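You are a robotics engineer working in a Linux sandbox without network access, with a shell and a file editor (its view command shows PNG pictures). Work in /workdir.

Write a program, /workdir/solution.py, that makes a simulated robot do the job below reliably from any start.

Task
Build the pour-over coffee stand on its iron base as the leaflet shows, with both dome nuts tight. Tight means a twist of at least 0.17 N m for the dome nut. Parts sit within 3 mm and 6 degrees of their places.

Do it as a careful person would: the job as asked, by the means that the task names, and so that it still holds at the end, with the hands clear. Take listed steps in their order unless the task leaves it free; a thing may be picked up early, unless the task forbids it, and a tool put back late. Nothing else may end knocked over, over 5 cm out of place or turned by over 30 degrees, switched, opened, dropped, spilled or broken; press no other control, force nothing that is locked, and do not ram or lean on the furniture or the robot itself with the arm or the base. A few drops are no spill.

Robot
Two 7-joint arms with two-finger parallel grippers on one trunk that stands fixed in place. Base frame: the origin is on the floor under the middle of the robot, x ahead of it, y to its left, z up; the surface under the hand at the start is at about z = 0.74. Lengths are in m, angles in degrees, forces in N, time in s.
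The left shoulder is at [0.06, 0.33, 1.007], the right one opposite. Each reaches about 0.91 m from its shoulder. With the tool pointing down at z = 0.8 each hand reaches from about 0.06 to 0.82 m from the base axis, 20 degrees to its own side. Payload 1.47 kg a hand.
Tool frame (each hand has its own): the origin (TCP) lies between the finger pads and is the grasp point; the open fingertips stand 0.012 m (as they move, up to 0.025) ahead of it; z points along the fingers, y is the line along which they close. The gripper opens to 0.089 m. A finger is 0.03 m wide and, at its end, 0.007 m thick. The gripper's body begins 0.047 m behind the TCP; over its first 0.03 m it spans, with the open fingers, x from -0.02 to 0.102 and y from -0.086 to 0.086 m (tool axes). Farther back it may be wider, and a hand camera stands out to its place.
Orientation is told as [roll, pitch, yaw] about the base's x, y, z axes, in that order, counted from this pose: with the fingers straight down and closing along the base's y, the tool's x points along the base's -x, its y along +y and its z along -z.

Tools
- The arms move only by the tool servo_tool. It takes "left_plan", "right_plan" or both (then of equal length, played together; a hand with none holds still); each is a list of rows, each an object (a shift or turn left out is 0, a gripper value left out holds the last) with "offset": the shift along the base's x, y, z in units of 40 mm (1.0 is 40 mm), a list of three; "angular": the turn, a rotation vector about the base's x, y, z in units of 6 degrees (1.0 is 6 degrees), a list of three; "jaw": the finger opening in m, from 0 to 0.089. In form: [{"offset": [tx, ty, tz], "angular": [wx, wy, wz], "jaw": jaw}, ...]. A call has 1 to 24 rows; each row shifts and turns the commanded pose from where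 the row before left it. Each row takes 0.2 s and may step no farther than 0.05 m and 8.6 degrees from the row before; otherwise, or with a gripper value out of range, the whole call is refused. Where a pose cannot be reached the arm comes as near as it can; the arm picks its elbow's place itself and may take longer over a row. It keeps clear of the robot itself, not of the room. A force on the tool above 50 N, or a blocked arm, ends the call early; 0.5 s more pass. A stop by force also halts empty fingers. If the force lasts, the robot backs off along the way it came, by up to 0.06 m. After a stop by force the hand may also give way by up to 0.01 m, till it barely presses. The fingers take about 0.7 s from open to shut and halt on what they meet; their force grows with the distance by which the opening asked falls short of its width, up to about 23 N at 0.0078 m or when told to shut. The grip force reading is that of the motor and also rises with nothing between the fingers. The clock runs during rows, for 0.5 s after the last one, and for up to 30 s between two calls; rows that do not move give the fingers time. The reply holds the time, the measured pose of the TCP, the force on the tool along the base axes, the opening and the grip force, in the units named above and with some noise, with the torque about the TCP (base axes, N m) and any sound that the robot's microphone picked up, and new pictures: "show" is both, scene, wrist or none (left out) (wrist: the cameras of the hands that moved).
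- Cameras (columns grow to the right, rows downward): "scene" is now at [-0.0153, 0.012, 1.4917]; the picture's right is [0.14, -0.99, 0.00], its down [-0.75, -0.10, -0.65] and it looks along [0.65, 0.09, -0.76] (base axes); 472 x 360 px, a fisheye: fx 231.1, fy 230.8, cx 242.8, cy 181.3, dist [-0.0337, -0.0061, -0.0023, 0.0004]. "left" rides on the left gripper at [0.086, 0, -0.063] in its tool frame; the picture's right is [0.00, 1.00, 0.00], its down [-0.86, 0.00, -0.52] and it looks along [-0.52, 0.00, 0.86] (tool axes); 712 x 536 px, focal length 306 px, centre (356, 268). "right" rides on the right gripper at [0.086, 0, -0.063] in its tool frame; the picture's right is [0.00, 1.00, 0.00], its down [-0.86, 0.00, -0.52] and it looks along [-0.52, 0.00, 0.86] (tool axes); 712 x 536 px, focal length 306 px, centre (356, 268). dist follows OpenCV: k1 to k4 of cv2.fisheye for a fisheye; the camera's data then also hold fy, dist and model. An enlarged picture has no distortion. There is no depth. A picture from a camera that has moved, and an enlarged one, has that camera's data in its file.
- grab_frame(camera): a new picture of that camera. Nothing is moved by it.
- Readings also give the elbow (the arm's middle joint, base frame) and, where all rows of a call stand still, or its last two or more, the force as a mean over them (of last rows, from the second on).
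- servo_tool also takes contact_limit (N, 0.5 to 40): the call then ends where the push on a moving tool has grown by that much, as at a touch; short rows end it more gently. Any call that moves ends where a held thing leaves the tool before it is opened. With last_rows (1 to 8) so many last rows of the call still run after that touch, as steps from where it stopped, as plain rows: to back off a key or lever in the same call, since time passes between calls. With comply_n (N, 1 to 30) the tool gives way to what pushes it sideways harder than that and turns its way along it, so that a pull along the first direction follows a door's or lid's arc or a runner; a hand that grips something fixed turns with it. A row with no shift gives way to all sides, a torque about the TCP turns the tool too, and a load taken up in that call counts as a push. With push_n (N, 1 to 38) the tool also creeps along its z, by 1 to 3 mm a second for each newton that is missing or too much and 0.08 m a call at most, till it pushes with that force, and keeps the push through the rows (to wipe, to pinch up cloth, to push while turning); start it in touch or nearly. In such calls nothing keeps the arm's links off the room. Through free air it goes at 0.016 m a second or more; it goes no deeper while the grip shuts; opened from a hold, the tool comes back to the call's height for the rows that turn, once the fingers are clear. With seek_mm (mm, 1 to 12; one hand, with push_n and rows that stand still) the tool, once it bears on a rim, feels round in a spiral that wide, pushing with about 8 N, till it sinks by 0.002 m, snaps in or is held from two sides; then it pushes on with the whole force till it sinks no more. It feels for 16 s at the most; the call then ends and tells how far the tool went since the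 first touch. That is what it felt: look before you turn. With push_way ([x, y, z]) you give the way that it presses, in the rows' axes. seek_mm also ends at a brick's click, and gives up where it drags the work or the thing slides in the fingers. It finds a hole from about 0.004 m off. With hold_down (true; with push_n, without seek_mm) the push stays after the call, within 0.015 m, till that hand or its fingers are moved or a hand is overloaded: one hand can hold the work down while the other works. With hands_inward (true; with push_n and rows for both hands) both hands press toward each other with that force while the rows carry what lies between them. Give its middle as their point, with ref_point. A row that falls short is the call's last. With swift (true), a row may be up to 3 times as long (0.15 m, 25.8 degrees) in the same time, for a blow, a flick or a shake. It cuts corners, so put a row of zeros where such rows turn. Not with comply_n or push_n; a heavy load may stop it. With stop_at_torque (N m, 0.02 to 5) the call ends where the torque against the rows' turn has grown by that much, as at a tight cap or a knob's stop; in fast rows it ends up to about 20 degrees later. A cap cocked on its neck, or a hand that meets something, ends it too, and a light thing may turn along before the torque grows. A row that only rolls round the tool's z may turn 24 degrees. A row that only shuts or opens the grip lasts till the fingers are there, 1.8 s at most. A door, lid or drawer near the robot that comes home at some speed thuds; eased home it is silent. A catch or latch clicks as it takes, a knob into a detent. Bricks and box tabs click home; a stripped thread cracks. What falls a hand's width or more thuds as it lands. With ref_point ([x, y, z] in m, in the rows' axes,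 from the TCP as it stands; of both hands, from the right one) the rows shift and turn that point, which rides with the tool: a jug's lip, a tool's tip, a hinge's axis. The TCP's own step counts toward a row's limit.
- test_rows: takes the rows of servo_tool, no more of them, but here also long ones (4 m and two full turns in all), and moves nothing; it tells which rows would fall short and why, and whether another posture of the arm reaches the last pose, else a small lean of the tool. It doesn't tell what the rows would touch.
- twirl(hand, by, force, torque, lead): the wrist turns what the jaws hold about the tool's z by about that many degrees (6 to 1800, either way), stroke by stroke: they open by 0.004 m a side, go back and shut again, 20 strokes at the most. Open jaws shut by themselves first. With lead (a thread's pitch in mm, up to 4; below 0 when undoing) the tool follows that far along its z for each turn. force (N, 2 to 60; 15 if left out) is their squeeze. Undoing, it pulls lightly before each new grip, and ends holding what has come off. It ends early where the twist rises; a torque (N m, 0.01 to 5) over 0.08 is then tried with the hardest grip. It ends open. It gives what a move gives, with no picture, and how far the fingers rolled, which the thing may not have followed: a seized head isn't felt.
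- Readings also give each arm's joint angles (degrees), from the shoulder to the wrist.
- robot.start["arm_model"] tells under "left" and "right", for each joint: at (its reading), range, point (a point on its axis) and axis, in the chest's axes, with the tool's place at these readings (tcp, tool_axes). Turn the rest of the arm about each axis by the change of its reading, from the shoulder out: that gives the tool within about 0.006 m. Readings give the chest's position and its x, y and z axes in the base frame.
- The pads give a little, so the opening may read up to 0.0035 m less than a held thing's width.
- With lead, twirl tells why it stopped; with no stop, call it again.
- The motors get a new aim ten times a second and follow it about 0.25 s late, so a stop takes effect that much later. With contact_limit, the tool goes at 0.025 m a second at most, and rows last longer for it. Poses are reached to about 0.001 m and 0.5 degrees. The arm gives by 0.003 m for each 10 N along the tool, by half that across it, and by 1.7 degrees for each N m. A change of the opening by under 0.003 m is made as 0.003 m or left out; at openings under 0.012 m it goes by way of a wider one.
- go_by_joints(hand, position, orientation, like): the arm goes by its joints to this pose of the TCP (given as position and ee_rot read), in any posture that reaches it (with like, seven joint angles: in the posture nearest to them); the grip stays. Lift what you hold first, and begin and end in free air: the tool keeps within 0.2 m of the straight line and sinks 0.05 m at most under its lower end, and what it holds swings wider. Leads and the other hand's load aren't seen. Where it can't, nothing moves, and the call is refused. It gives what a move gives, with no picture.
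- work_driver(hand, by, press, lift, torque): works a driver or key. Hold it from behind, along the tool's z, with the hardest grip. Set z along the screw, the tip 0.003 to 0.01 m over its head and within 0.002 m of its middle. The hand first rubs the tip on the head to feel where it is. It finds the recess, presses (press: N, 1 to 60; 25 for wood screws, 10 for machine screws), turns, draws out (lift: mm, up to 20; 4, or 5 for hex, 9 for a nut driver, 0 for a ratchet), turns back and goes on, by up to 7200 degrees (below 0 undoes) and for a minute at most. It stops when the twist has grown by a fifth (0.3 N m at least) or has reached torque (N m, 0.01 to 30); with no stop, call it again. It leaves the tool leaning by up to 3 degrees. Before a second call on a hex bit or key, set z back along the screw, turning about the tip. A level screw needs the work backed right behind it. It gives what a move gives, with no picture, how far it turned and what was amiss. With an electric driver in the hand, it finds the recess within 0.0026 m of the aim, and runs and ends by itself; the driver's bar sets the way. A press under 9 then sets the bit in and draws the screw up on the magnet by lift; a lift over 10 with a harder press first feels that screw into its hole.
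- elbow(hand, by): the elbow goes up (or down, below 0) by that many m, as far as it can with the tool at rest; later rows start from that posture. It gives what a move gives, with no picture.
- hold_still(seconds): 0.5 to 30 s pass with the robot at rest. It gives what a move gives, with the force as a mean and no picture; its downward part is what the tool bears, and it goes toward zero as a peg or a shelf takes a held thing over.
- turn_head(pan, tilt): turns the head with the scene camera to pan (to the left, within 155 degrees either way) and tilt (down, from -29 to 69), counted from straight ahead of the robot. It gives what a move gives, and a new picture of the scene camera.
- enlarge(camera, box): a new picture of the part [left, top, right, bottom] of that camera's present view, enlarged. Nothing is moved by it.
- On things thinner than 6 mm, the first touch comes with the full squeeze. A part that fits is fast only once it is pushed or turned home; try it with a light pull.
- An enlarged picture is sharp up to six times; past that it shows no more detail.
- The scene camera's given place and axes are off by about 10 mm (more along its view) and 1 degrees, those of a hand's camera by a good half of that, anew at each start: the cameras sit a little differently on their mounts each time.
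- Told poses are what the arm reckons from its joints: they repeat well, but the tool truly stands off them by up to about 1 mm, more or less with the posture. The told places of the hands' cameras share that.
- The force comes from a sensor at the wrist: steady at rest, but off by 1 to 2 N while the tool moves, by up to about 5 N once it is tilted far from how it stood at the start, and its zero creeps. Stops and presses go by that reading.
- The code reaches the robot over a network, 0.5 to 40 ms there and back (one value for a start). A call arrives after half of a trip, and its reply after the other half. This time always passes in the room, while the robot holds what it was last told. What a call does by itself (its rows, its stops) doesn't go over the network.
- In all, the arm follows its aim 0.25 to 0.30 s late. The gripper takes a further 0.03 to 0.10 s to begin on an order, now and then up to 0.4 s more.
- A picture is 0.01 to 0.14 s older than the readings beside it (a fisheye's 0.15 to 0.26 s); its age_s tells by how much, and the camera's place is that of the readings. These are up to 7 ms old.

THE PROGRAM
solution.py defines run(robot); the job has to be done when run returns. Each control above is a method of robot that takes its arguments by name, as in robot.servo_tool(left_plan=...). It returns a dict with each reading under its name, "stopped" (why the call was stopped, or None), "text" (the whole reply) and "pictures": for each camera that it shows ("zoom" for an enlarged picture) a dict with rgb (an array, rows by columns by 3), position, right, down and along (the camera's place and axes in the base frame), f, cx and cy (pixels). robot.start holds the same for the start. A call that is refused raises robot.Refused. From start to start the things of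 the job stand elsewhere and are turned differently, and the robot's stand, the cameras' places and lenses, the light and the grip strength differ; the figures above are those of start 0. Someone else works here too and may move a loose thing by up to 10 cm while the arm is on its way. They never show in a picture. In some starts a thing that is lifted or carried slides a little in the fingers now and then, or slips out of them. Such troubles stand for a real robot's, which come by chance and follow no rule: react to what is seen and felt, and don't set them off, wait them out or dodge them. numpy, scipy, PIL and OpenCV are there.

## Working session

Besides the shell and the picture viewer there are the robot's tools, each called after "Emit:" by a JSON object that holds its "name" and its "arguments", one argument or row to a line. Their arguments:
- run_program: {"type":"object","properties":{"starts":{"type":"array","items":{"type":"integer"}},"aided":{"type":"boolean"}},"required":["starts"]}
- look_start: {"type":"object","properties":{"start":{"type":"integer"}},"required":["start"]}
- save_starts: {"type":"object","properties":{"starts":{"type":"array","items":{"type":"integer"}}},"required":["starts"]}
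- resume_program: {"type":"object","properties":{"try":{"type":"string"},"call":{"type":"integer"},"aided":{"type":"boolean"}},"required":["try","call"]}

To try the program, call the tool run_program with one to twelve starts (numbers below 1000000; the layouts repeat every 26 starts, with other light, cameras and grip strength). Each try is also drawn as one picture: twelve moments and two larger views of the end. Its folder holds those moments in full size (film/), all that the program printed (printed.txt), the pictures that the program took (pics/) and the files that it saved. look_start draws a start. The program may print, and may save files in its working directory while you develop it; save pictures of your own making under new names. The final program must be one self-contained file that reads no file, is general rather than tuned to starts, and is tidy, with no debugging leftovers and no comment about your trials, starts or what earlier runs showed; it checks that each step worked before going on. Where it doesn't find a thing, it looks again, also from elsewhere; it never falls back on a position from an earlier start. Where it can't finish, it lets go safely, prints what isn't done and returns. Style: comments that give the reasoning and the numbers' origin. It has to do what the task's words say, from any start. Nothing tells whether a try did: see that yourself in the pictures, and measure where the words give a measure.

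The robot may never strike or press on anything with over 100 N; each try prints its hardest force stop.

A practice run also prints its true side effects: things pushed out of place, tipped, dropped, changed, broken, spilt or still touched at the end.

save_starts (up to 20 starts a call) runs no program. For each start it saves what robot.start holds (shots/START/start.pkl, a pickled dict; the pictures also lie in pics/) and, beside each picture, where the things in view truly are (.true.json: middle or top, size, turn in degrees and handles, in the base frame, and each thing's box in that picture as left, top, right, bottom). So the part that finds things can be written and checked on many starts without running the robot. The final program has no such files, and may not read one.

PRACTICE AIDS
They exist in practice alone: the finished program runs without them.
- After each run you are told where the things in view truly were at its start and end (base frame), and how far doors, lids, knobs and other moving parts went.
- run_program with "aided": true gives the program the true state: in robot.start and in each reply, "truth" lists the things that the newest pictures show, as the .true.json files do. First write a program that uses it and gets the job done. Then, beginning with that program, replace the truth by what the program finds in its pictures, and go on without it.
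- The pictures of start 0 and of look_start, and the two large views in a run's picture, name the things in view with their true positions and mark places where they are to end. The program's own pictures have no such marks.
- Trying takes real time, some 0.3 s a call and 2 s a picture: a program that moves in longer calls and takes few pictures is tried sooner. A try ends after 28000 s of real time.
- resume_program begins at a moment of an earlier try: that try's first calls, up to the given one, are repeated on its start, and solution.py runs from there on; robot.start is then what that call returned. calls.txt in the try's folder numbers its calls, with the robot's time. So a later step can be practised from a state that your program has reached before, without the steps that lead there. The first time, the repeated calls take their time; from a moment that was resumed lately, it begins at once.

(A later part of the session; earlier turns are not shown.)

```bash
cd /workdir; ls; ls runs | tail -5; cat build.sh; wc -l src/*; cat lg.sh
```

```text
__pycache__
ba.py
build.sh
dbg.py
dev0.py
final_v1.py
geo.py
lg.sh
mont.py
ov.sh
pics
resume.sh
runs
shots
solution.py
src
src_bak_0140
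src_bak_0425
src_bak_0630
src_bak_0830
start0
tmp
tw.sh
035_start6
036_start0
036_start11
036_start5
036_start7
#!/bin/bash
cd /workdir
if [ "$1" = dev ]; then cat src/[a-z]_*.py > solution.py; [ -n "$2" ] && cat "$2" >> solution.py
else cat src/[a-y]_*.py | grep -v '^ *D(' > solution.py; fi
python3 -m py_compile solution.py && wc -l solution.py
   81 src/a_head.py
  151 src/b_shapes.py
  290 src/c_vision.py
  181 src/d_arm.py
  213 src/e_find.py
  153 src/f_plan.py
  542 src/g_job.py
   77 src/z_dev.py
 1688 total
#!/bin/bash
# lg.sh RUN [from-pattern] : condensed log
f=$(ls -d /workdir/runs/$1 | tail -1)/log.txt
sed -n "/${2:-PLAN}/,\$p" $f | grep -v -E '^[0-9]+ t[0-9]+ . (travel|fly|take|swing|put|release|settle)<[a-z_<>]* +\[.*q \[[-0-9, ]*\] *$' | sed -E 's/ T \[[^]]*\]//; s/ +/ /g; s/(locate|measure_grip|fit_part)\/see //; s/\{.contact_limit.: [0-9.]*\}//; s/stopped in row ([0-9]+) \([a-z]+ hand\): TOUCH/touch\1/' | cut -c1-${W:-330}
```

```bash
cd /workdir; cat src/g_job.py
```

```text
# ---------------------------------------------------------------- the job

class Seat(namedtuple('Seat', 'kind host offset depth')):
    """Where a part goes: its pose on the host, and how far above that the two can first touch."""

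    def pose(self):
        return self.host.pose @ self.offset


HIGH = 1.02  # a hand at this height passes over the finished stand (0.94) with its camera
# The reach of a foot that goes into a hole, from its middle toward the diagonal.
FOOT = {'post': 11.3 * MM, 'beaker': 30 * MM, 'dripper': 24.5 * MM}


def socket(kind, pose):
    """For a post in its seat, the socket round it, whose edges are easily taken for the post's."""
    return [apply(pose, block(13, 13, 0, 24))] if kind == 'post' else []


class Job:
    def __init__(self, robot):
        self.mishaps = Trouble, robot.Refused
        self.arms = [Arm(robot, side) for side in ('left', 'right')]
        self.parts, self.fixtures, self.stand = [], [], []
        self.area, self.first_views = TABLE_AREA, []
        self.held = self.in_hand = None  # the part in the fingers, and its pose in the tool frame
        self.grip, self.failed = None, Counter()  # the last grip used, and how often each has failed

    def of_kind(self, kind):
        return [part for part in self.parts if part.kind == kind]

    def loose(self):
        return [part for part in self.parts if part not in self.stand]

    def others(self, *things):
        return [thing for thing in self.parts + self.fixtures if thing not in things]

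    # ------------------------------------------------------------ finding everything

    def look_round(self):
        """Survey the table with both hands, from other places too if need be."""
        right = self.arms[1]
        right.swing(station(right, PARK))
        for nudge in NUDGES:
            try:
                return self.find_parts([survey(arm, nudge) for arm in self.arms])
            except Trouble as trouble:
                print(f'Looking round: {trouble}.')
        raise Trouble('the parts were not all found')

    def find_parts(self, own_views):
        """Find every part in the two hands' pictures, and from them what stands round about."""
        views, table = own_views[0] + own_views[1], self.arm.table
        parts, area = [], TABLE_AREA
        for kind, facts in KINDS.items():
            found = sightings(kind, views, table, area, parts)[:facts.count]
            if sum(seen.support > facts.support for seen in found) < facts.count:
                raise Trouble(f'a {kind} is missing')
            parts += [Thing(kind, seen.pose) for seen in found]
            if kind == 'base':
                base = parts[0]
                area = own_area(views, table, base)
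                # Each arm is off in height by its own millimetre or two.
                for arm, own in zip(self.arms, own_views):
                    arm.table = fit(base.shape, base.pose, own, UPRIGHT).pose[2, 3]
        self.parts, self.stand, self.area = parts, [base], area
        self.first_views = self.without(self.loose(), views)
        a, b = [post.pose[:3, 3] for post in self.of_kind('post')]
        _, back, low, high = area
        self.fixtures = [
            Thing('holder', shift(*(a + b)[:2] / 2, table) @ spin(z=heading(a - b))),
            Thing('rest', shift(z=-KINDS['bridge'].foot) @ self.of_kind('bridge')[0].pose),
            Thing('leaflet', shift(back, 0, table)),
            Thing('neighbour', shift(0.6, low, table) @ spin(z=-90)),
            Thing('neighbour', shift(0.6, high, table) @ spin(z=90))]

    @staticmethod
    def without(parts, views):
        return [view.hiding([body for part in parts for body in part.bodies()]) for view in views]

    def look_again(self, seat):
        """Find the base and all loose parts anew; go on looking from elsewhere while one is missing."""
        views, missing = [], [self.stand[0]] + self.loose()
        for nudge, beyond in zip(NUDGES, (0.08, 0.2, 0.2)):
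            for arm in sorted(self.arms, key=lambda arm: arm is not self.arm):
                self.use(arm)
                for place in SURVEY[1:]:
                    self.fly(station(arm, place, nudge))
                    arm.set_jaw(OPEN)
                    views.append(arm.look())
            for part in list(missing):
                seen = self.see(part, watching(views, part.corners()))
                if seen.support > 0.7 and seen.count > 60:
                    self.update(part, seen.pose)
                    missing.remove(part)
            for part in list(missing):
                known = [other for other in self.parts if other not in missing and other.kind != 'base']
                hints = [part.pose] + [shift(z=5 * MM) @ seat.pose()] * (part.kind == seat.kind)
                # All but the flat parts can roll over the tape.
                area = self.area + np.array([0, 0, -beyond, beyond]) * (KINDS[part.kind].lying is not None)
                merit, pose = search(part, hints, self.without(known, views), self.first_views, self.arm.table, area)
                D('FOUND', part.kind, _fmt(pose), round(merit, 2), 'was', _fmt(part.pose))
                if merit > 0.45:
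                    self.update(part, pose)
                    missing.remove(part)
            if not missing:
                return
        raise Lost(f'the {missing[0].kind} is nowhere to be seen')

    # ------------------------------------------------------------ moving about

    def use(self, arm):
        """Work with this arm from now on; the other one makes way."""
        if arm is not self.arm:
            self.fly(station(self.arm, PARK))
            for thing in self.others():
                thing.pose = shift(z=arm.table - self.arm.table) @ thing.pose
            self.arm = arm

    def fly(self, goal):
        """Take the empty hand over everything to a high pose, with the arm in a fresh posture."""
        arm = self.arm
        if arm.aim[2, 3] < HIGH - MM:
            arm.go(arm.leaned(shift(z=HIGH - arm.aim[2, 3]) @ arm.aim), rest=0)
        arm.swing(arm.leaned(shift(z=max(0, HIGH - goal[2, 3])) @ goal, 15 * MM))

    def travel(self, goal):
        """Carry the held part up, across and down, in separate calls so that no corner is cut."""
        arm = self.arm
        arm.go(arm.leaned(LIFT @ arm.aim), step=0.01)
        points = np.vstack([hand_points(self.grip.opening, self.grip.width), filled(self.held.bodies(self.in_hand))])
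        across = way_across(arm, goal, points, self.others(self.held))
        if across[0][2, 3] > arm.aim[2, 3] + MM:
            arm.go(across[0], rest=0)
        arm.go(*across[1:], rest=0)
        arm.go(arm.leaned(goal))

    def clear_of(self, part, tool):
        """The tool pose drawn back and raised till the whole hand is 15 mm over the part."""
        lowest = apply(tool @ BACK, hand_points(self.grip.opening, self.grip.width))[:, 2].min()
        return self.arm.leaned(shift(z=max(0, part.corners()[:, 2].max() + 15 * MM - lowest)) @ tool @ BACK)

    # ------------------------------------------------------------ measuring

    def unhidden(self, thing, views):
        """The views without the parts that stand in front of the thing."""
        middle, clear = thing.corners().mean(0), []
        for view in views:
            eye = view.pose[:3, 3]
            bodies = [body for other in self.parts if other not in (thing, self.held) for body in other.bodies()
                      if np.linalg.norm(body.mean(0) - eye) < np.linalg.norm(middle - eye)
                      and body[:, 2].max() > thing.pose[2, 3] + 10 * MM]
            if self.held not in (None, thing):
                bodies += self.held.bodies(view.tool @ self.in_hand)
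            clear.append(view.hiding(bodies))
        return clear

    def see(self, thing, views, freedom=NEAR, slack=4 * MM):
        """Fit a standing thing near where it is expected."""
        views = self.unhidden(thing, views)
        _, pose = scan(thing.shape, [thing.pose], views, slack, MM)[0]
        return fit(thing.shape, pose, views, freedom)

    def locate(self, thing, views):
        """Bring a standing thing's pose up to date."""
        seen = self.see(thing, views)
        if seen.support < 0.4:
            raise Trouble(f'the {thing.kind} is not where it was')
        self.update(thing, seen.pose)

    def update(self, thing, pose):
        """What has been built moves as one."""
        change = pose @ inverse(thing.pose)
        for moved in self.stand if thing in self.stand else [thing]:
            moved.pose = change @ moved.pose

    def expect(self, parts, view):
        """Make sure that no part is gone from a place which the view shows well."""
        for part in parts:
            seen = self.see(part, [view])
            if seen.count > 60 and seen.support < 0.35:
                raise Trouble(f'the {part.kind} is not where it was')

    def measure_grip(self, views, background=()):
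        """See how the held part sits in the fingers, leaving out bodies behind it that would mislead.

        Returns whether it was seen clearly.
        """
        part, tool = self.held, views[0].tool
        part.pose = tool @ self.in_hand
        if not self.holding():
            raise Trouble(f'the {part.kind} is no longer in the fingers')
        views = [view.hiding(background) for view in views]
        # The bridge's ring can also roll between the pads.
        freedom, rolls = (IN_HAND[:5] + (5,), range(-20, 21, 2)) if part.kind == 'bridge' else (IN_HAND, [0])
        seen = fit(part.shape, part.pose, views, freedom, frame=tool)
        if seen.support < 0.75:  # it may have slid farther than a fit reaches
            guesses = [tool @ spin(y=angle) @ self.in_hand @ spin(z=roll)
                       for angle in range(-24, 25, 2) for roll in rolls]
            for _, guess in scan(part.shape, guesses, views, 10 * MM, MM, tool[:3, ::2].T)[:3]:
                other = fit(part.shape, guess, views, freedom, frame=tool)
                if other.support > seen.support + 0.1 and other.count > 0.5 * seen.count:
                    seen = other
        if seen.support < 0.4:
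            return False
        D('  GRIP', np.round((inverse(tool) @ seen.pose @ inverse(self.in_hand))[:3, 3] * 1e3, 1), np.round(turn_between(self.in_hand, inverse(tool) @ seen.pose), 1))
        part.pose, self.in_hand = seen.pose, inverse(tool) @ seen.pose
        return True

    def inspect(self, part, seat):
        """See that the part sits in its seat, and note just where.

        A slantwise look shows heights and leans, but is a millimetre unsure along its own way. So
        the cones, which have the most play, get a second look from the side. The limits are the
        task's 3 mm and 6 degrees, less what this measurement may be off sideways.
        """
        arm, base, views = self.arm, self.stand[0], []
        yaws, freedom = ((90, -170), LOOSE) if part.kind in ('dripper', 'filter') else ((-170,), IN_SEAT)
        part.pose = seat.pose() @ spin(z=heading((inverse(seat.pose()) @ part.pose)[:3, 0]))
        for yaw in yaws:
            self.fly(shift(*base.pose[:2, 3]) @ spin(z=yaw * arm.sign) @ hand(0.09, 0, HIGH))
            arm.set_jaw(OPEN)
            views += [arm.look(), arm.look(part.corners())]
        on_base = inverse(base.pose) @ part.pose
        self.locate(base, views[::2])
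        part.pose = base.pose @ on_base
        views = [view.hiding(socket(part.kind, part.pose)) for view in self.unhidden(part, views)]
        seen = fit(part.shape, part.pose, views, freedom)
        off = inverse(part.pose) @ seen.pose
        D('  SITS', part.kind, round(seen.support, 2), seen.count, _fmt(off))
        close = np.linalg.norm(off[:3, 3]) < 3 * MM and apart(seen.pose, part.pose) < 2.4 * MM and lean(off) < 5
        if seen.support < 0.4:
            raise Trouble(f'the {part.kind} is not seen in its place')
        if not close:
            part.pose = seen.pose
            raise Askew(f'the {part.kind} does not sit right')
        part.pose = part.pose @ shift(*off[:2, 3])

    # ------------------------------------------------------------ taking and setting down

    def take(self, part, plan, wary):
        """Grip a part. If wary, see first that no loose part has been moved."""
        arm, self.grip = plan.arm, plan.grip
        self.use(arm)
        part.pose = part.pose @ spin(z=plan.pick_turn)
        self.fly(self.clear_of(part, part.pose @ plan.grip.tool))
        if wary:
            arm.settle()
            self.expect(self.loose(), arm.look())
        arm.go(self.clear_of(part, part.pose @ plan.grip.tool), jaw=plan.grip.opening)
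        views = [arm.look(), arm.look(part.corners())]
        # Only so close a look tells which way up a nut is. One that is high up sits on its stud.
        if part.kind == 'nut' and part.pose[2, 3] < arm.table + POST_WOOD:
            seen = tumbled(part, self.unhidden(part, views))
            D('  TUMBLED', round(seen.support, 2), _fmt(seen.pose))
            if seen.support > max(0.6, self.see(part, views).support + 0.15):
                part.pose = seen.pose
                raise Askew('the nut does not rest as it seemed from afar')
        self.locate(part, views)
        tool = part.pose @ plan.grip.tool
        arm.go(self.clear_of(part, tool), rest=0)
        touched = arm.feel(tool @ BACK, 5 * MM) or arm.feel(tool, 5 * MM)
        # Within the last 3 mm, the tips have only met what the part rests on.
        if np.linalg.norm((arm.pose - tool)[:3, 3]) > (3 if touched else 5) * MM:
            raise Trouble(f'the fingers did not get all the way to the {part.kind}')
        if touched:
            arm.rise(1.5 * MM)
        seen = self.see(part, [arm.look()])
        if seen.support < 0.35 or apart(seen.pose, part.pose) > 4 * MM:
            raise Trouble(f'the {part.kind} is not between the fingers')
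        arm.set_jaw(0)
        self.held, self.in_hand = part, inverse(arm.pose) @ part.pose
        if not self.holding():
            width, self.held = arm.opening, None
            arm.set_jaw(plan.grip.opening)
            raise Trouble(f'the fingers closed to {width / MM:.0f} mm on the {part.kind}')

    def holding(self):
        """Whether the opening fits the part; the pads give by up to 3.5 mm."""
        return self.held is not None and max(self.grip.width - 6 * MM, MM) < self.arm.opening < self.grip.width + 5 * MM

    def tool_for(self, pose, plan):
        """The tool pose that brings the held part to the pose, turned about as planned."""
        period = KINDS[self.held.kind].period
        turn = heading((spin(z=plan.put_turn) @ plan.grip.tool @ self.in_hand)[:3, 0])
        turn -= wrap(turn, period) if period else 0
        return pose @ spin(z=turn) @ inverse(self.in_hand)

    def edge_in(self, seated, depth, attempt):
        """Start the held part's foot into its hole edge first. Returns whether it met the rim.

        A socket leaves 0.35 mm a side, less than the arm's error, and a foot that is dragged over
        the rim turns the part in the fingers. Leaned toward a diagonal, so that this side is 5.5 mm
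        lower, the foot dips into the hole from 3.5 mm aside. It is moved till it bears on the wall,
        let down along it and set upright.
        """
        arm, reach = self.arm, FOOT[self.held.kind]
        slant = math.degrees(math.asin(5.5 * MM / (2 * reach)))

        def tool(share, aside, height):
            return shift(z=height) @ seated @ edge @ shift(aside * MM) @ spin(y=share * slant) @ inverse(edge)

        def dip():
            return (arm.pose @ edge - seated @ edge)[2, 3] + 0.3 * MM

        # Each attempt goes on to the next diagonal toward which the arm can lean.
        for diagonal in range(attempt, attempt + 4):
            edge = self.in_hand @ spin(z=45 + 90 * diagonal) @ shift(reach)
            if arm.spare_reach(tool(1, 3.5, depth + 12 * MM)) > 5 * MM:
                break
        arm.go(tool(1, -3.5, depth + 12 * MM), step=0.01, rest=0)
        if not arm.feel(tool(1, -3.5, depth - 14 * MM), 1.2 * MM, 3):
            return False
        arm.follow([tool(1, 2.1, dip())], 1.5 * MM, rest=1)
        arm.feel(tool(1, 2.1, dip() - 3.3 * MM), MM, 3)
        height = dip()
        D('  dip', round((height - depth) * 1e3, 1))
        # The part gives way in the fingers, so the push against the wall has to go on all the while.
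        arm.follow([tool(share, 3.5 - 1.4 * share, height) for share in (0.85, 0.7, 0.55, 0.4, 0.2, 0)])
        if not arm.feel(tool(0, 2.1, height - 4 * MM), 1.5 * MM):
            arm.follow([tool(0, 0.7, height - 4 * MM)], rest=0)
        return True

    def put(self, seat, plan):
        """Bring the held part into its seat, by sight and then by feel."""
        arm, part = self.arm, self.held

        def goal(height):
            return arm.leaned(shift(z=height) @ self.tool_for(seat.pose(), plan))

        def still_to_go():
            return (arm.pose @ self.in_hand - seat.pose())[2, 3]

        # From a little behind, the camera sees the seat beside the part's foot.
        behind = shift(*-25 * MM * spin(z=heading(goal(0)[:3, 0]))[:3, 0])
        self.travel(behind @ goal(seat.depth + 15 * MM))
        for attempt in range(5):
            views = [arm.look()]
            if part.kind in ('post', 'nut'):
                views.append(arm.look(np.vstack([apply(seat.pose(), block(15, 15, 0, 25)),
                                                 apply(arm.pose @ self.in_hand, block(15, 15, 0, 20))])))
            if not self.measure_grip(views, socket(part.kind, seat.pose())):
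                raise Trouble(f'the {part.kind} is not seen clearly in the fingers')
            self.locate(seat.host, views)
            arm.go(goal(seat.depth + 15 * MM), step=0.01, rest=0)
            tight = part.kind == 'post' or (attempt and part.kind in FOOT)
            started = not tight or self.edge_in(goal(0), seat.depth, attempt)
            touched = started and arm.feel(shift(z=-10 * MM - still_to_go()) @ arm.aim, 1.5 * MM)
            D('  left', started, touched, round(still_to_go() * 1e3, 2), np.round((arm.pose - goal(0))[:2, 3] * 1e3, 2))
            # A part that has missed stands a whole depth too high, and a nut meets its thread 8 mm up.
            # A filter that touches early has slid along its slanted wall, and thus sideways too.
            limit = {'nut': 10 * MM, 'filter': 3 * MM}.get(part.kind, min(0.65 * seat.depth, 7 * MM))
            if touched and still_to_go() < limit:
                return
            arm.go(arm.leaned(shift(z=seat.depth + 15 * MM - still_to_go()) @ arm.aim), step=0.01, rest=0)
            arm.go(arm.leaned(behind @ goal(seat.depth + 15 * MM)), step=0.01)
        raise Trouble(f'the {part.kind} does not go into its place')

    def set_aside(self, spot, plan):
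        """Set the held part down in a pose on the table."""
        arm, part = self.arm, self.held
        self.travel(shift(z=25 * MM) @ self.tool_for(spot, plan))
        self.measure_grip([arm.look()])
        arm.go(shift(z=15 * MM) @ self.tool_for(spot, plan), step=0.01)
        arm.feel(shift(z=-10 * MM) @ self.tool_for(spot, plan), 1.5 * MM, 3)
        self.release()
        part.pose = shift(*(part.pose - spot)[:2, 3]) @ spot

    def screw(self, seat):
        """Run the nut down its M6 thread (1 mm a turn, six turns) and tighten it.

        The task wants 0.17 N m; 0.25 is asked for, since the wrist's torque reading is off by a few
        hundredths. The hand creeps by up to 0.5 mm a stroke and would ride off the knurl, so after
        every few strokes it is set back onto the stud's axis, with its tips 5 mm over the bridge.
        """
        arm = self.arm
        home = shift(*(arm.pose @ self.in_hand)[:2, 3], seat.pose()[2, 3]) @ tips_at(5, 24)
        for _ in range(10):
            stopped = arm.twirl(by=600, lead=1.0, torque=0.25)
            if stopped:
                break
            arm.go(arm.leaned(home @ spin(z=heading((inverse(home) @ arm.pose)[:3, 0]))), step=0.01)
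        if 'torque asked for' not in (stopped or ''):
            self.held = None
            arm.set_jaw(self.grip.opening)
            raise Trouble('the nut does not come tight')

    def release(self):
        """Open by 7 mm a side and draw back along the fingers, then rise clear."""
        arm, part = self.arm, self.held
        part.pose, self.held = arm.pose @ self.in_hand, None
        arm.set_jaw(min(self.grip.opening, arm.opening + 14 * MM))
        clear = self.clear_of(part, arm.aim)
        arm.go(arm.leaned(arm.aim @ BACK), step=0.01, rest=0)
        arm.go(clear, rest=0)

    # ------------------------------------------------------------ the steps

    def obstacles(self, part):
        """What a hand at the part has to keep clear of; not the neighbour's place if it lies in it."""
        return [thing for thing in self.others(part)
                if thing.kind != 'neighbour' or thing.gap(part.corners()) > 0]

    def relays(self, part, at_part, at_seat):
        """Poses on the table from which the part could go on: (merit, part, pose, plan to get there)."""
        def rated(pose, *stages):
            legs = [best_plan(start, end, self.failed) for start, end in zip(stages, stages[1:])]
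            merits = [leg.merit for leg in legs]
            # Each leg is a further chance of a mishap.
            return 0.8 * min(merits) + 0.2 * np.mean(merits) - 2 * MM * (len(legs) - 1), part, pose, legs[0]

        things, fallen = self.others(part), lean(part.pose) > 30
        # A nut is so short that the fingers which stand it up reach past its foot; it drops that far.
        drop = shift(z=8 * MM if fallen and part.kind == 'nut' else 0)
        for spot in free_spots(self.arms, part.pose, self.area, self.arm.table, things):
            at_spot = holds(self.arms, part.kind, drop @ spot, things)
            yield rated(spot, at_part, at_spot, at_seat)
            for side in lying(part.kind, 90) if fallen else []:
                at_side = holds(self.arms, part.kind, spot @ side, things)
                yield rated(spot @ side, at_part, at_side, at_spot, at_seat)

    def fetch(self, seat, wary):
        """Take a part for the seat, by way of free spots if no one grip can do it all."""
        parts = [part for part in self.loose() if part.kind == seat.kind]
        for stage in range(4):
            in_seat = [part for part in parts if apart(part.pose, seat.pose()) < 10 * MM]
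            at_seat = holds(self.arms, seat.kind, seat.pose(), self.others(seat.host, *in_seat), seat=True)
            at_part = {part: holds(self.arms, part.kind, part.pose, self.obstacles(part)) for part in parts}
            plans = {part: best_plan(at_part[part], at_seat, self.failed) for part in parts}
            part = max(parts, key=lambda part: plans[part].merit)
            plan, spot = plans[part], None
            if plan.merit < 2 * MM and stage < 3:
                relay = max((relay for part in parts for relay in self.relays(part, at_part[part], at_seat)),
                            key=lambda relay: relay[0])
                if relay[0] > plan.merit:
                    _, part, spot, plan = relay
            D('PLAN', seat.kind, plan.arm.side, round(plan.merit * 1e3, 1), 'grip', [g is plan.grip for g in GRIPS[seat.kind]].index(True), plan.pick_turn, plan.put_turn, _fmt(part.pose), 'relay ' + _fmt(spot) if spot is not None else '')
            # The hand's model is generous and the approach ends at a touch, so a tight plan is still tried.
            if plan.merit < -16 * MM:
                break
            table = self.arm.table
            self.take(part, plan, wary)
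            if spot is None:
                return part, plan
            self.set_aside(shift(z=self.arm.table - table) @ spot, plan)
        raise Trouble(f'no hand can get at the {seat.kind} and its place')

    def free_hand(self):
        """After a mishap, put a part that is still held on a free spot, or just draw back."""
        arm, part = self.arm, self.held
        if self.holding():
            grip, things = dataclasses.replace(self.grip, tool=inverse(self.in_hand)), self.others(part)
            spots = free_spots([arm], arm.pose, self.area, arm.table, things)
            poses = spots + [spot @ side for spot in spots for side in lying(part.kind, 90)]
            options = [(*best_turn(arm, part.kind, grip, pose, things), pose) for pose in poses]
            merit, turn, pose = max(options, key=lambda option: min(option[0], 0))
            self.set_aside(pose, Plan(merit, arm, grip, 0, turn))
        else:
            self.held = None
            arm.follow([arm.leaned(arm.aim @ BACK)], step=0.01, rest=0)

    def bring(self, seat, wary):
        """Get a part into the seat, and let go of it there."""
        for part in self.loose():
            off = inverse(seat.pose()) @ part.pose
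            if part.kind == seat.kind == 'nut' and apart(off, shift()) < 3 * MM and abs(off[2, 3]) < 12 * MM:
                # This one is on its stud already, so it must not be lifted.
                at_part = holds(self.arms, 'nut', part.pose, self.others(part, seat.host), seat=True)
                self.take(part, best_plan(at_part, at_part, self.failed), wary)
                break
        else:
            part, plan = self.fetch(seat, wary)
            self.put(seat, plan)
        if part.kind == 'nut':
            self.screw(seat)
        self.release()
        return part

    def fit_part(self, seat):
        """One of the leaflet's steps, with fresh starts after a mishap."""
        mishap = None
        for _ in range(10):
            try:
                if mishap and not isinstance(mishap, Askew):
                    self.free_hand()
                    self.look_again(seat)
                part = self.bring(seat, wary=not mishap)
                self.inspect(part, seat)
                self.stand.append(part)
                return part
            except self.mishaps as trouble:
                print(f'Fitting the {seat.kind}: {trouble}.')
                D('TROUBLE', trouble)
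                self.failed[self.arm, self.grip] += 1
                mishap = trouble
                if isinstance(mishap, Lost):
                    break
        raise Trouble(f'the {seat.kind} could not be fitted')

    def far_first(self, seats):
        """Seats for a pair of parts, so ordered that the second part is not carried past the first."""
        source = next(part for part in self.loose() if part.kind == seats[0].kind)
        return sorted(seats, key=lambda seat: -apart(seat.pose(), source.pose))

    def build(self):
        """The leaflet's steps in their order. The heights are those of the parts' shapes."""
        base, ends = self.stand[0], (SOCKET_X, -SOCKET_X)
        for seat in self.far_first([Seat('post', base, shift(x, 0, PLATE_TOP), SOCKET_TOP - PLATE_TOP) for x in ends]):
            self.fit_part(seat)
        self.fit_part(Seat('beaker', base, shift(z=PLATE_TOP), 6 * MM))
        bridge = self.fit_part(Seat('bridge', base, shift(z=PLATE_TOP + POST_WOOD), POST_TOP - POST_WOOD))
        for seat in self.far_first([Seat('nut', bridge, shift(x, 0, BRIDGE_THICK), 12 * MM) for x in ends]):
            self.fit_part(seat)
        dripper = self.fit_part(Seat('dripper', bridge, shift(z=-4 * MM), 12 * MM))
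        # The filter has 2 mm of play. It goes on the base's axis, or that would add to the dripper's play.
        x, y = (inverse(dripper.pose) @ base.pose)[:2, 3]
        self.fit_part(Seat('filter', dripper, shift(x, y, 16.5 * MM), 50 * MM))

    def finish(self):
        """Put down what is still held, take the hand away, and tell what is not done."""
        try:
            if self.held is not None:
                self.free_hand()
            self.fly(station(self.arm, PARK))
        except self.mishaps as trouble:
            print(f'Clearing away: {trouble}.')
        undone = Counter({kind: facts.count for kind, facts in KINDS.items() if kind != 'base'})
        undone -= Counter(part.kind for part in self.stand)
        print(f'Not in place: {", ".join(undone.elements())}.' if undone else 'The stand is built.')


def run(robot):
    job = Job(robot)
    try:
        job.look_round()
        job.build()
    except job.mishaps as trouble:
        print(f'Giving up: {trouble}.')
    job.finish()
```

```bash
cd /workdir; rm -rf runs/036*/pics; for r in runs/036*; do echo $r; grep -E 'SITS (filter|dripper)|TRUE|truth' $r/log.txt | cut -c1-200; cat $r/printed.txt | cut -c1-250 | tail -20; done
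```

```text
runs/036_start0
  SITS dripper 0.82 1563 (-0.2 0.2 -0.3) yaw -0.3 lean 0.1
  SITS filter 0.94 1222 (0.9 -0.0 -1.3) yaw 0.4 lean 0.3
  SITS filter 0.95 1216 (1.7 -0.7 -1.1) yaw 0.7 lean 0.2
  SITS filter 0.95 1223 (1.1 0.6 -1.0) yaw -0.0 lean 0.2
  SITS filter 0.94 1227 (0.8 1.5 -1.0) yaw -0.6 lean 0.3
[('d base', [0.67, 0.043, 0.759]), ('ripper', [0.669, 0.043, 0.895]), ('filter', [0.67, 0.045, 0.91])]
[('d base', [0.67, 0.043, 0.759]), ('ripper', [0.67, 0.044, 0.895]), ('filter', [0.67, 0.045, 0.91])]
[('d base', [0.67, 0.043, 0.759]), ('ripper', [0.669, 0.044, 0.895]), ('filter', [0.669, 0.045, 0.91])]
[('d base', [0.67, 0.043, 0.759]), ('ripper', [0.669, 0.043, 0.895]), ('filter', [0.668, 0.044, 0.91])]
runs/036_start11
  SITS dripper 0.84 1492 (-0.6 0.3 -0.1) yaw -0.0 lean 0.3
  SITS filter 0.89 1187 (-1.0 0.3 -0.4) yaw -0.2 lean 0.5
  SITS filter 0.89 1196 (-1.1 1.7 -0.7) yaw -0.1 lean 0.5
  SITS filter 0.88 1189 (-0.1 1.0 -0.5) yaw 1.3 lean 0.4
  SITS filter 0.9 1188 (-1.5 0.2 -0.6) yaw -1.0 lean 0.5
[('d base', [0.657, -0.051, 0.759]), ('ripper', [0.657, -0.051, 0.895]), ('filter', [0.658, -0.052, 0.91])]
[('d base', [0.657, -0.051, 0.759]), ('ripper', [0.657, -0.051, 0.895]), ('filter', [0.658, -0.053, 0.91])]
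[('d base', [0.657, -0.051, 0.759]), ('ripper', [0.657, -0.051, 0.895]), ('filter', [0.657, -0.052, 0.91])]
[('d base', [0.657, -0.051, 0.759]), ('ripper', [0.657, -0.051, 0.895]), ('filter', [0.659, -0.052, 0.91])]
runs/036_start5
  SITS dripper 0.73 1485 (0.2 -0.1 0.2) yaw 0.2 lean 0.2
  SITS filter 0.88 1131 (1.5 1.2 -0.7) yaw -0.5 lean 0.5
TRUE [([0.663, -0.3, 0.771], [0.701, 0.841])]
  SITS filter 0.85 1139 (-1.1 1.3 -0.6) yaw -2.0 lean 0.5
TRUE [([0.53, -0.244, 0.772], [0.74, 0.804])]
  SITS filter 0.96 1183 (0.5 0.4 -0.5) yaw 1.2 lean 0.1
  SITS filter 0.89 1137 (0.2 -0.3 -0.7) yaw -0.6 lean 0.5
[('d base', [0.664, -0.065, 0.759]), ('ripper', [0.664, -0.065, 0.895]), ('filter', [0.664, -0.063, 0.91])]
Fitting the filter: a part slipped out of the right hand.
[('d base', [0.664, -0.065, 0.759]), ('ripper', [0.664, -0.065, 0.895]), ('filter', [0.665, -0.067, 0.91])]
Fitting the filter: the filter is not where it was.
[('d base', [0.664, -0.065, 0.759]), ('ripper', [0.664, -0.066, 0.895]), ('filter', [0.665, -0.065, 0.91])]
[('d base', [0.664, -0.065, 0.759]), ('ripper', [0.663, -0.065, 0.895]), ('filter', [0.664, -0.065, 0.91])]
runs/036_start7
  SITS dripper 0.81 1530 (0.2 0.8 -0.4) yaw 0.5 lean 0.0
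  SITS filter 0.9 1210 (0.2 0.1 -0.8) yaw -0.6 lean 0.3
  SITS filter 0.92 1206 (-1.3 -0.1 -0.9) yaw -1.0 lean 0.2
  SITS filter 0.9 1207 (-0.1 1.3 -0.8) yaw 1.0 lean 0.2
  SITS filter 0.91 1198 (-0.2 0.9 -0.8) yaw 0.9 lean 0.2
[('d base', [0.663, 0.022, 0.759]), ('ripper', [0.662, 0.022, 0.895]), ('filter', [0.663, 0.023, 0.91])]
[('d base', [0.663, 0.022, 0.759]), ('ripper', [0.662, 0.022, 0.895]), ('filter', [0.663, 0.021, 0.91])]
[('d base', [0.663, 0.022, 0.759]), ('ripper', [0.662, 0.022, 0.895]), ('filter', [0.662, 0.023, 0.91])]
[('d base', [0.663, 0.022, 0.759]), ('ripper', [0.662, 0.022, 0.895]), ('filter', [0.662, 0.023, 0.91])]
```

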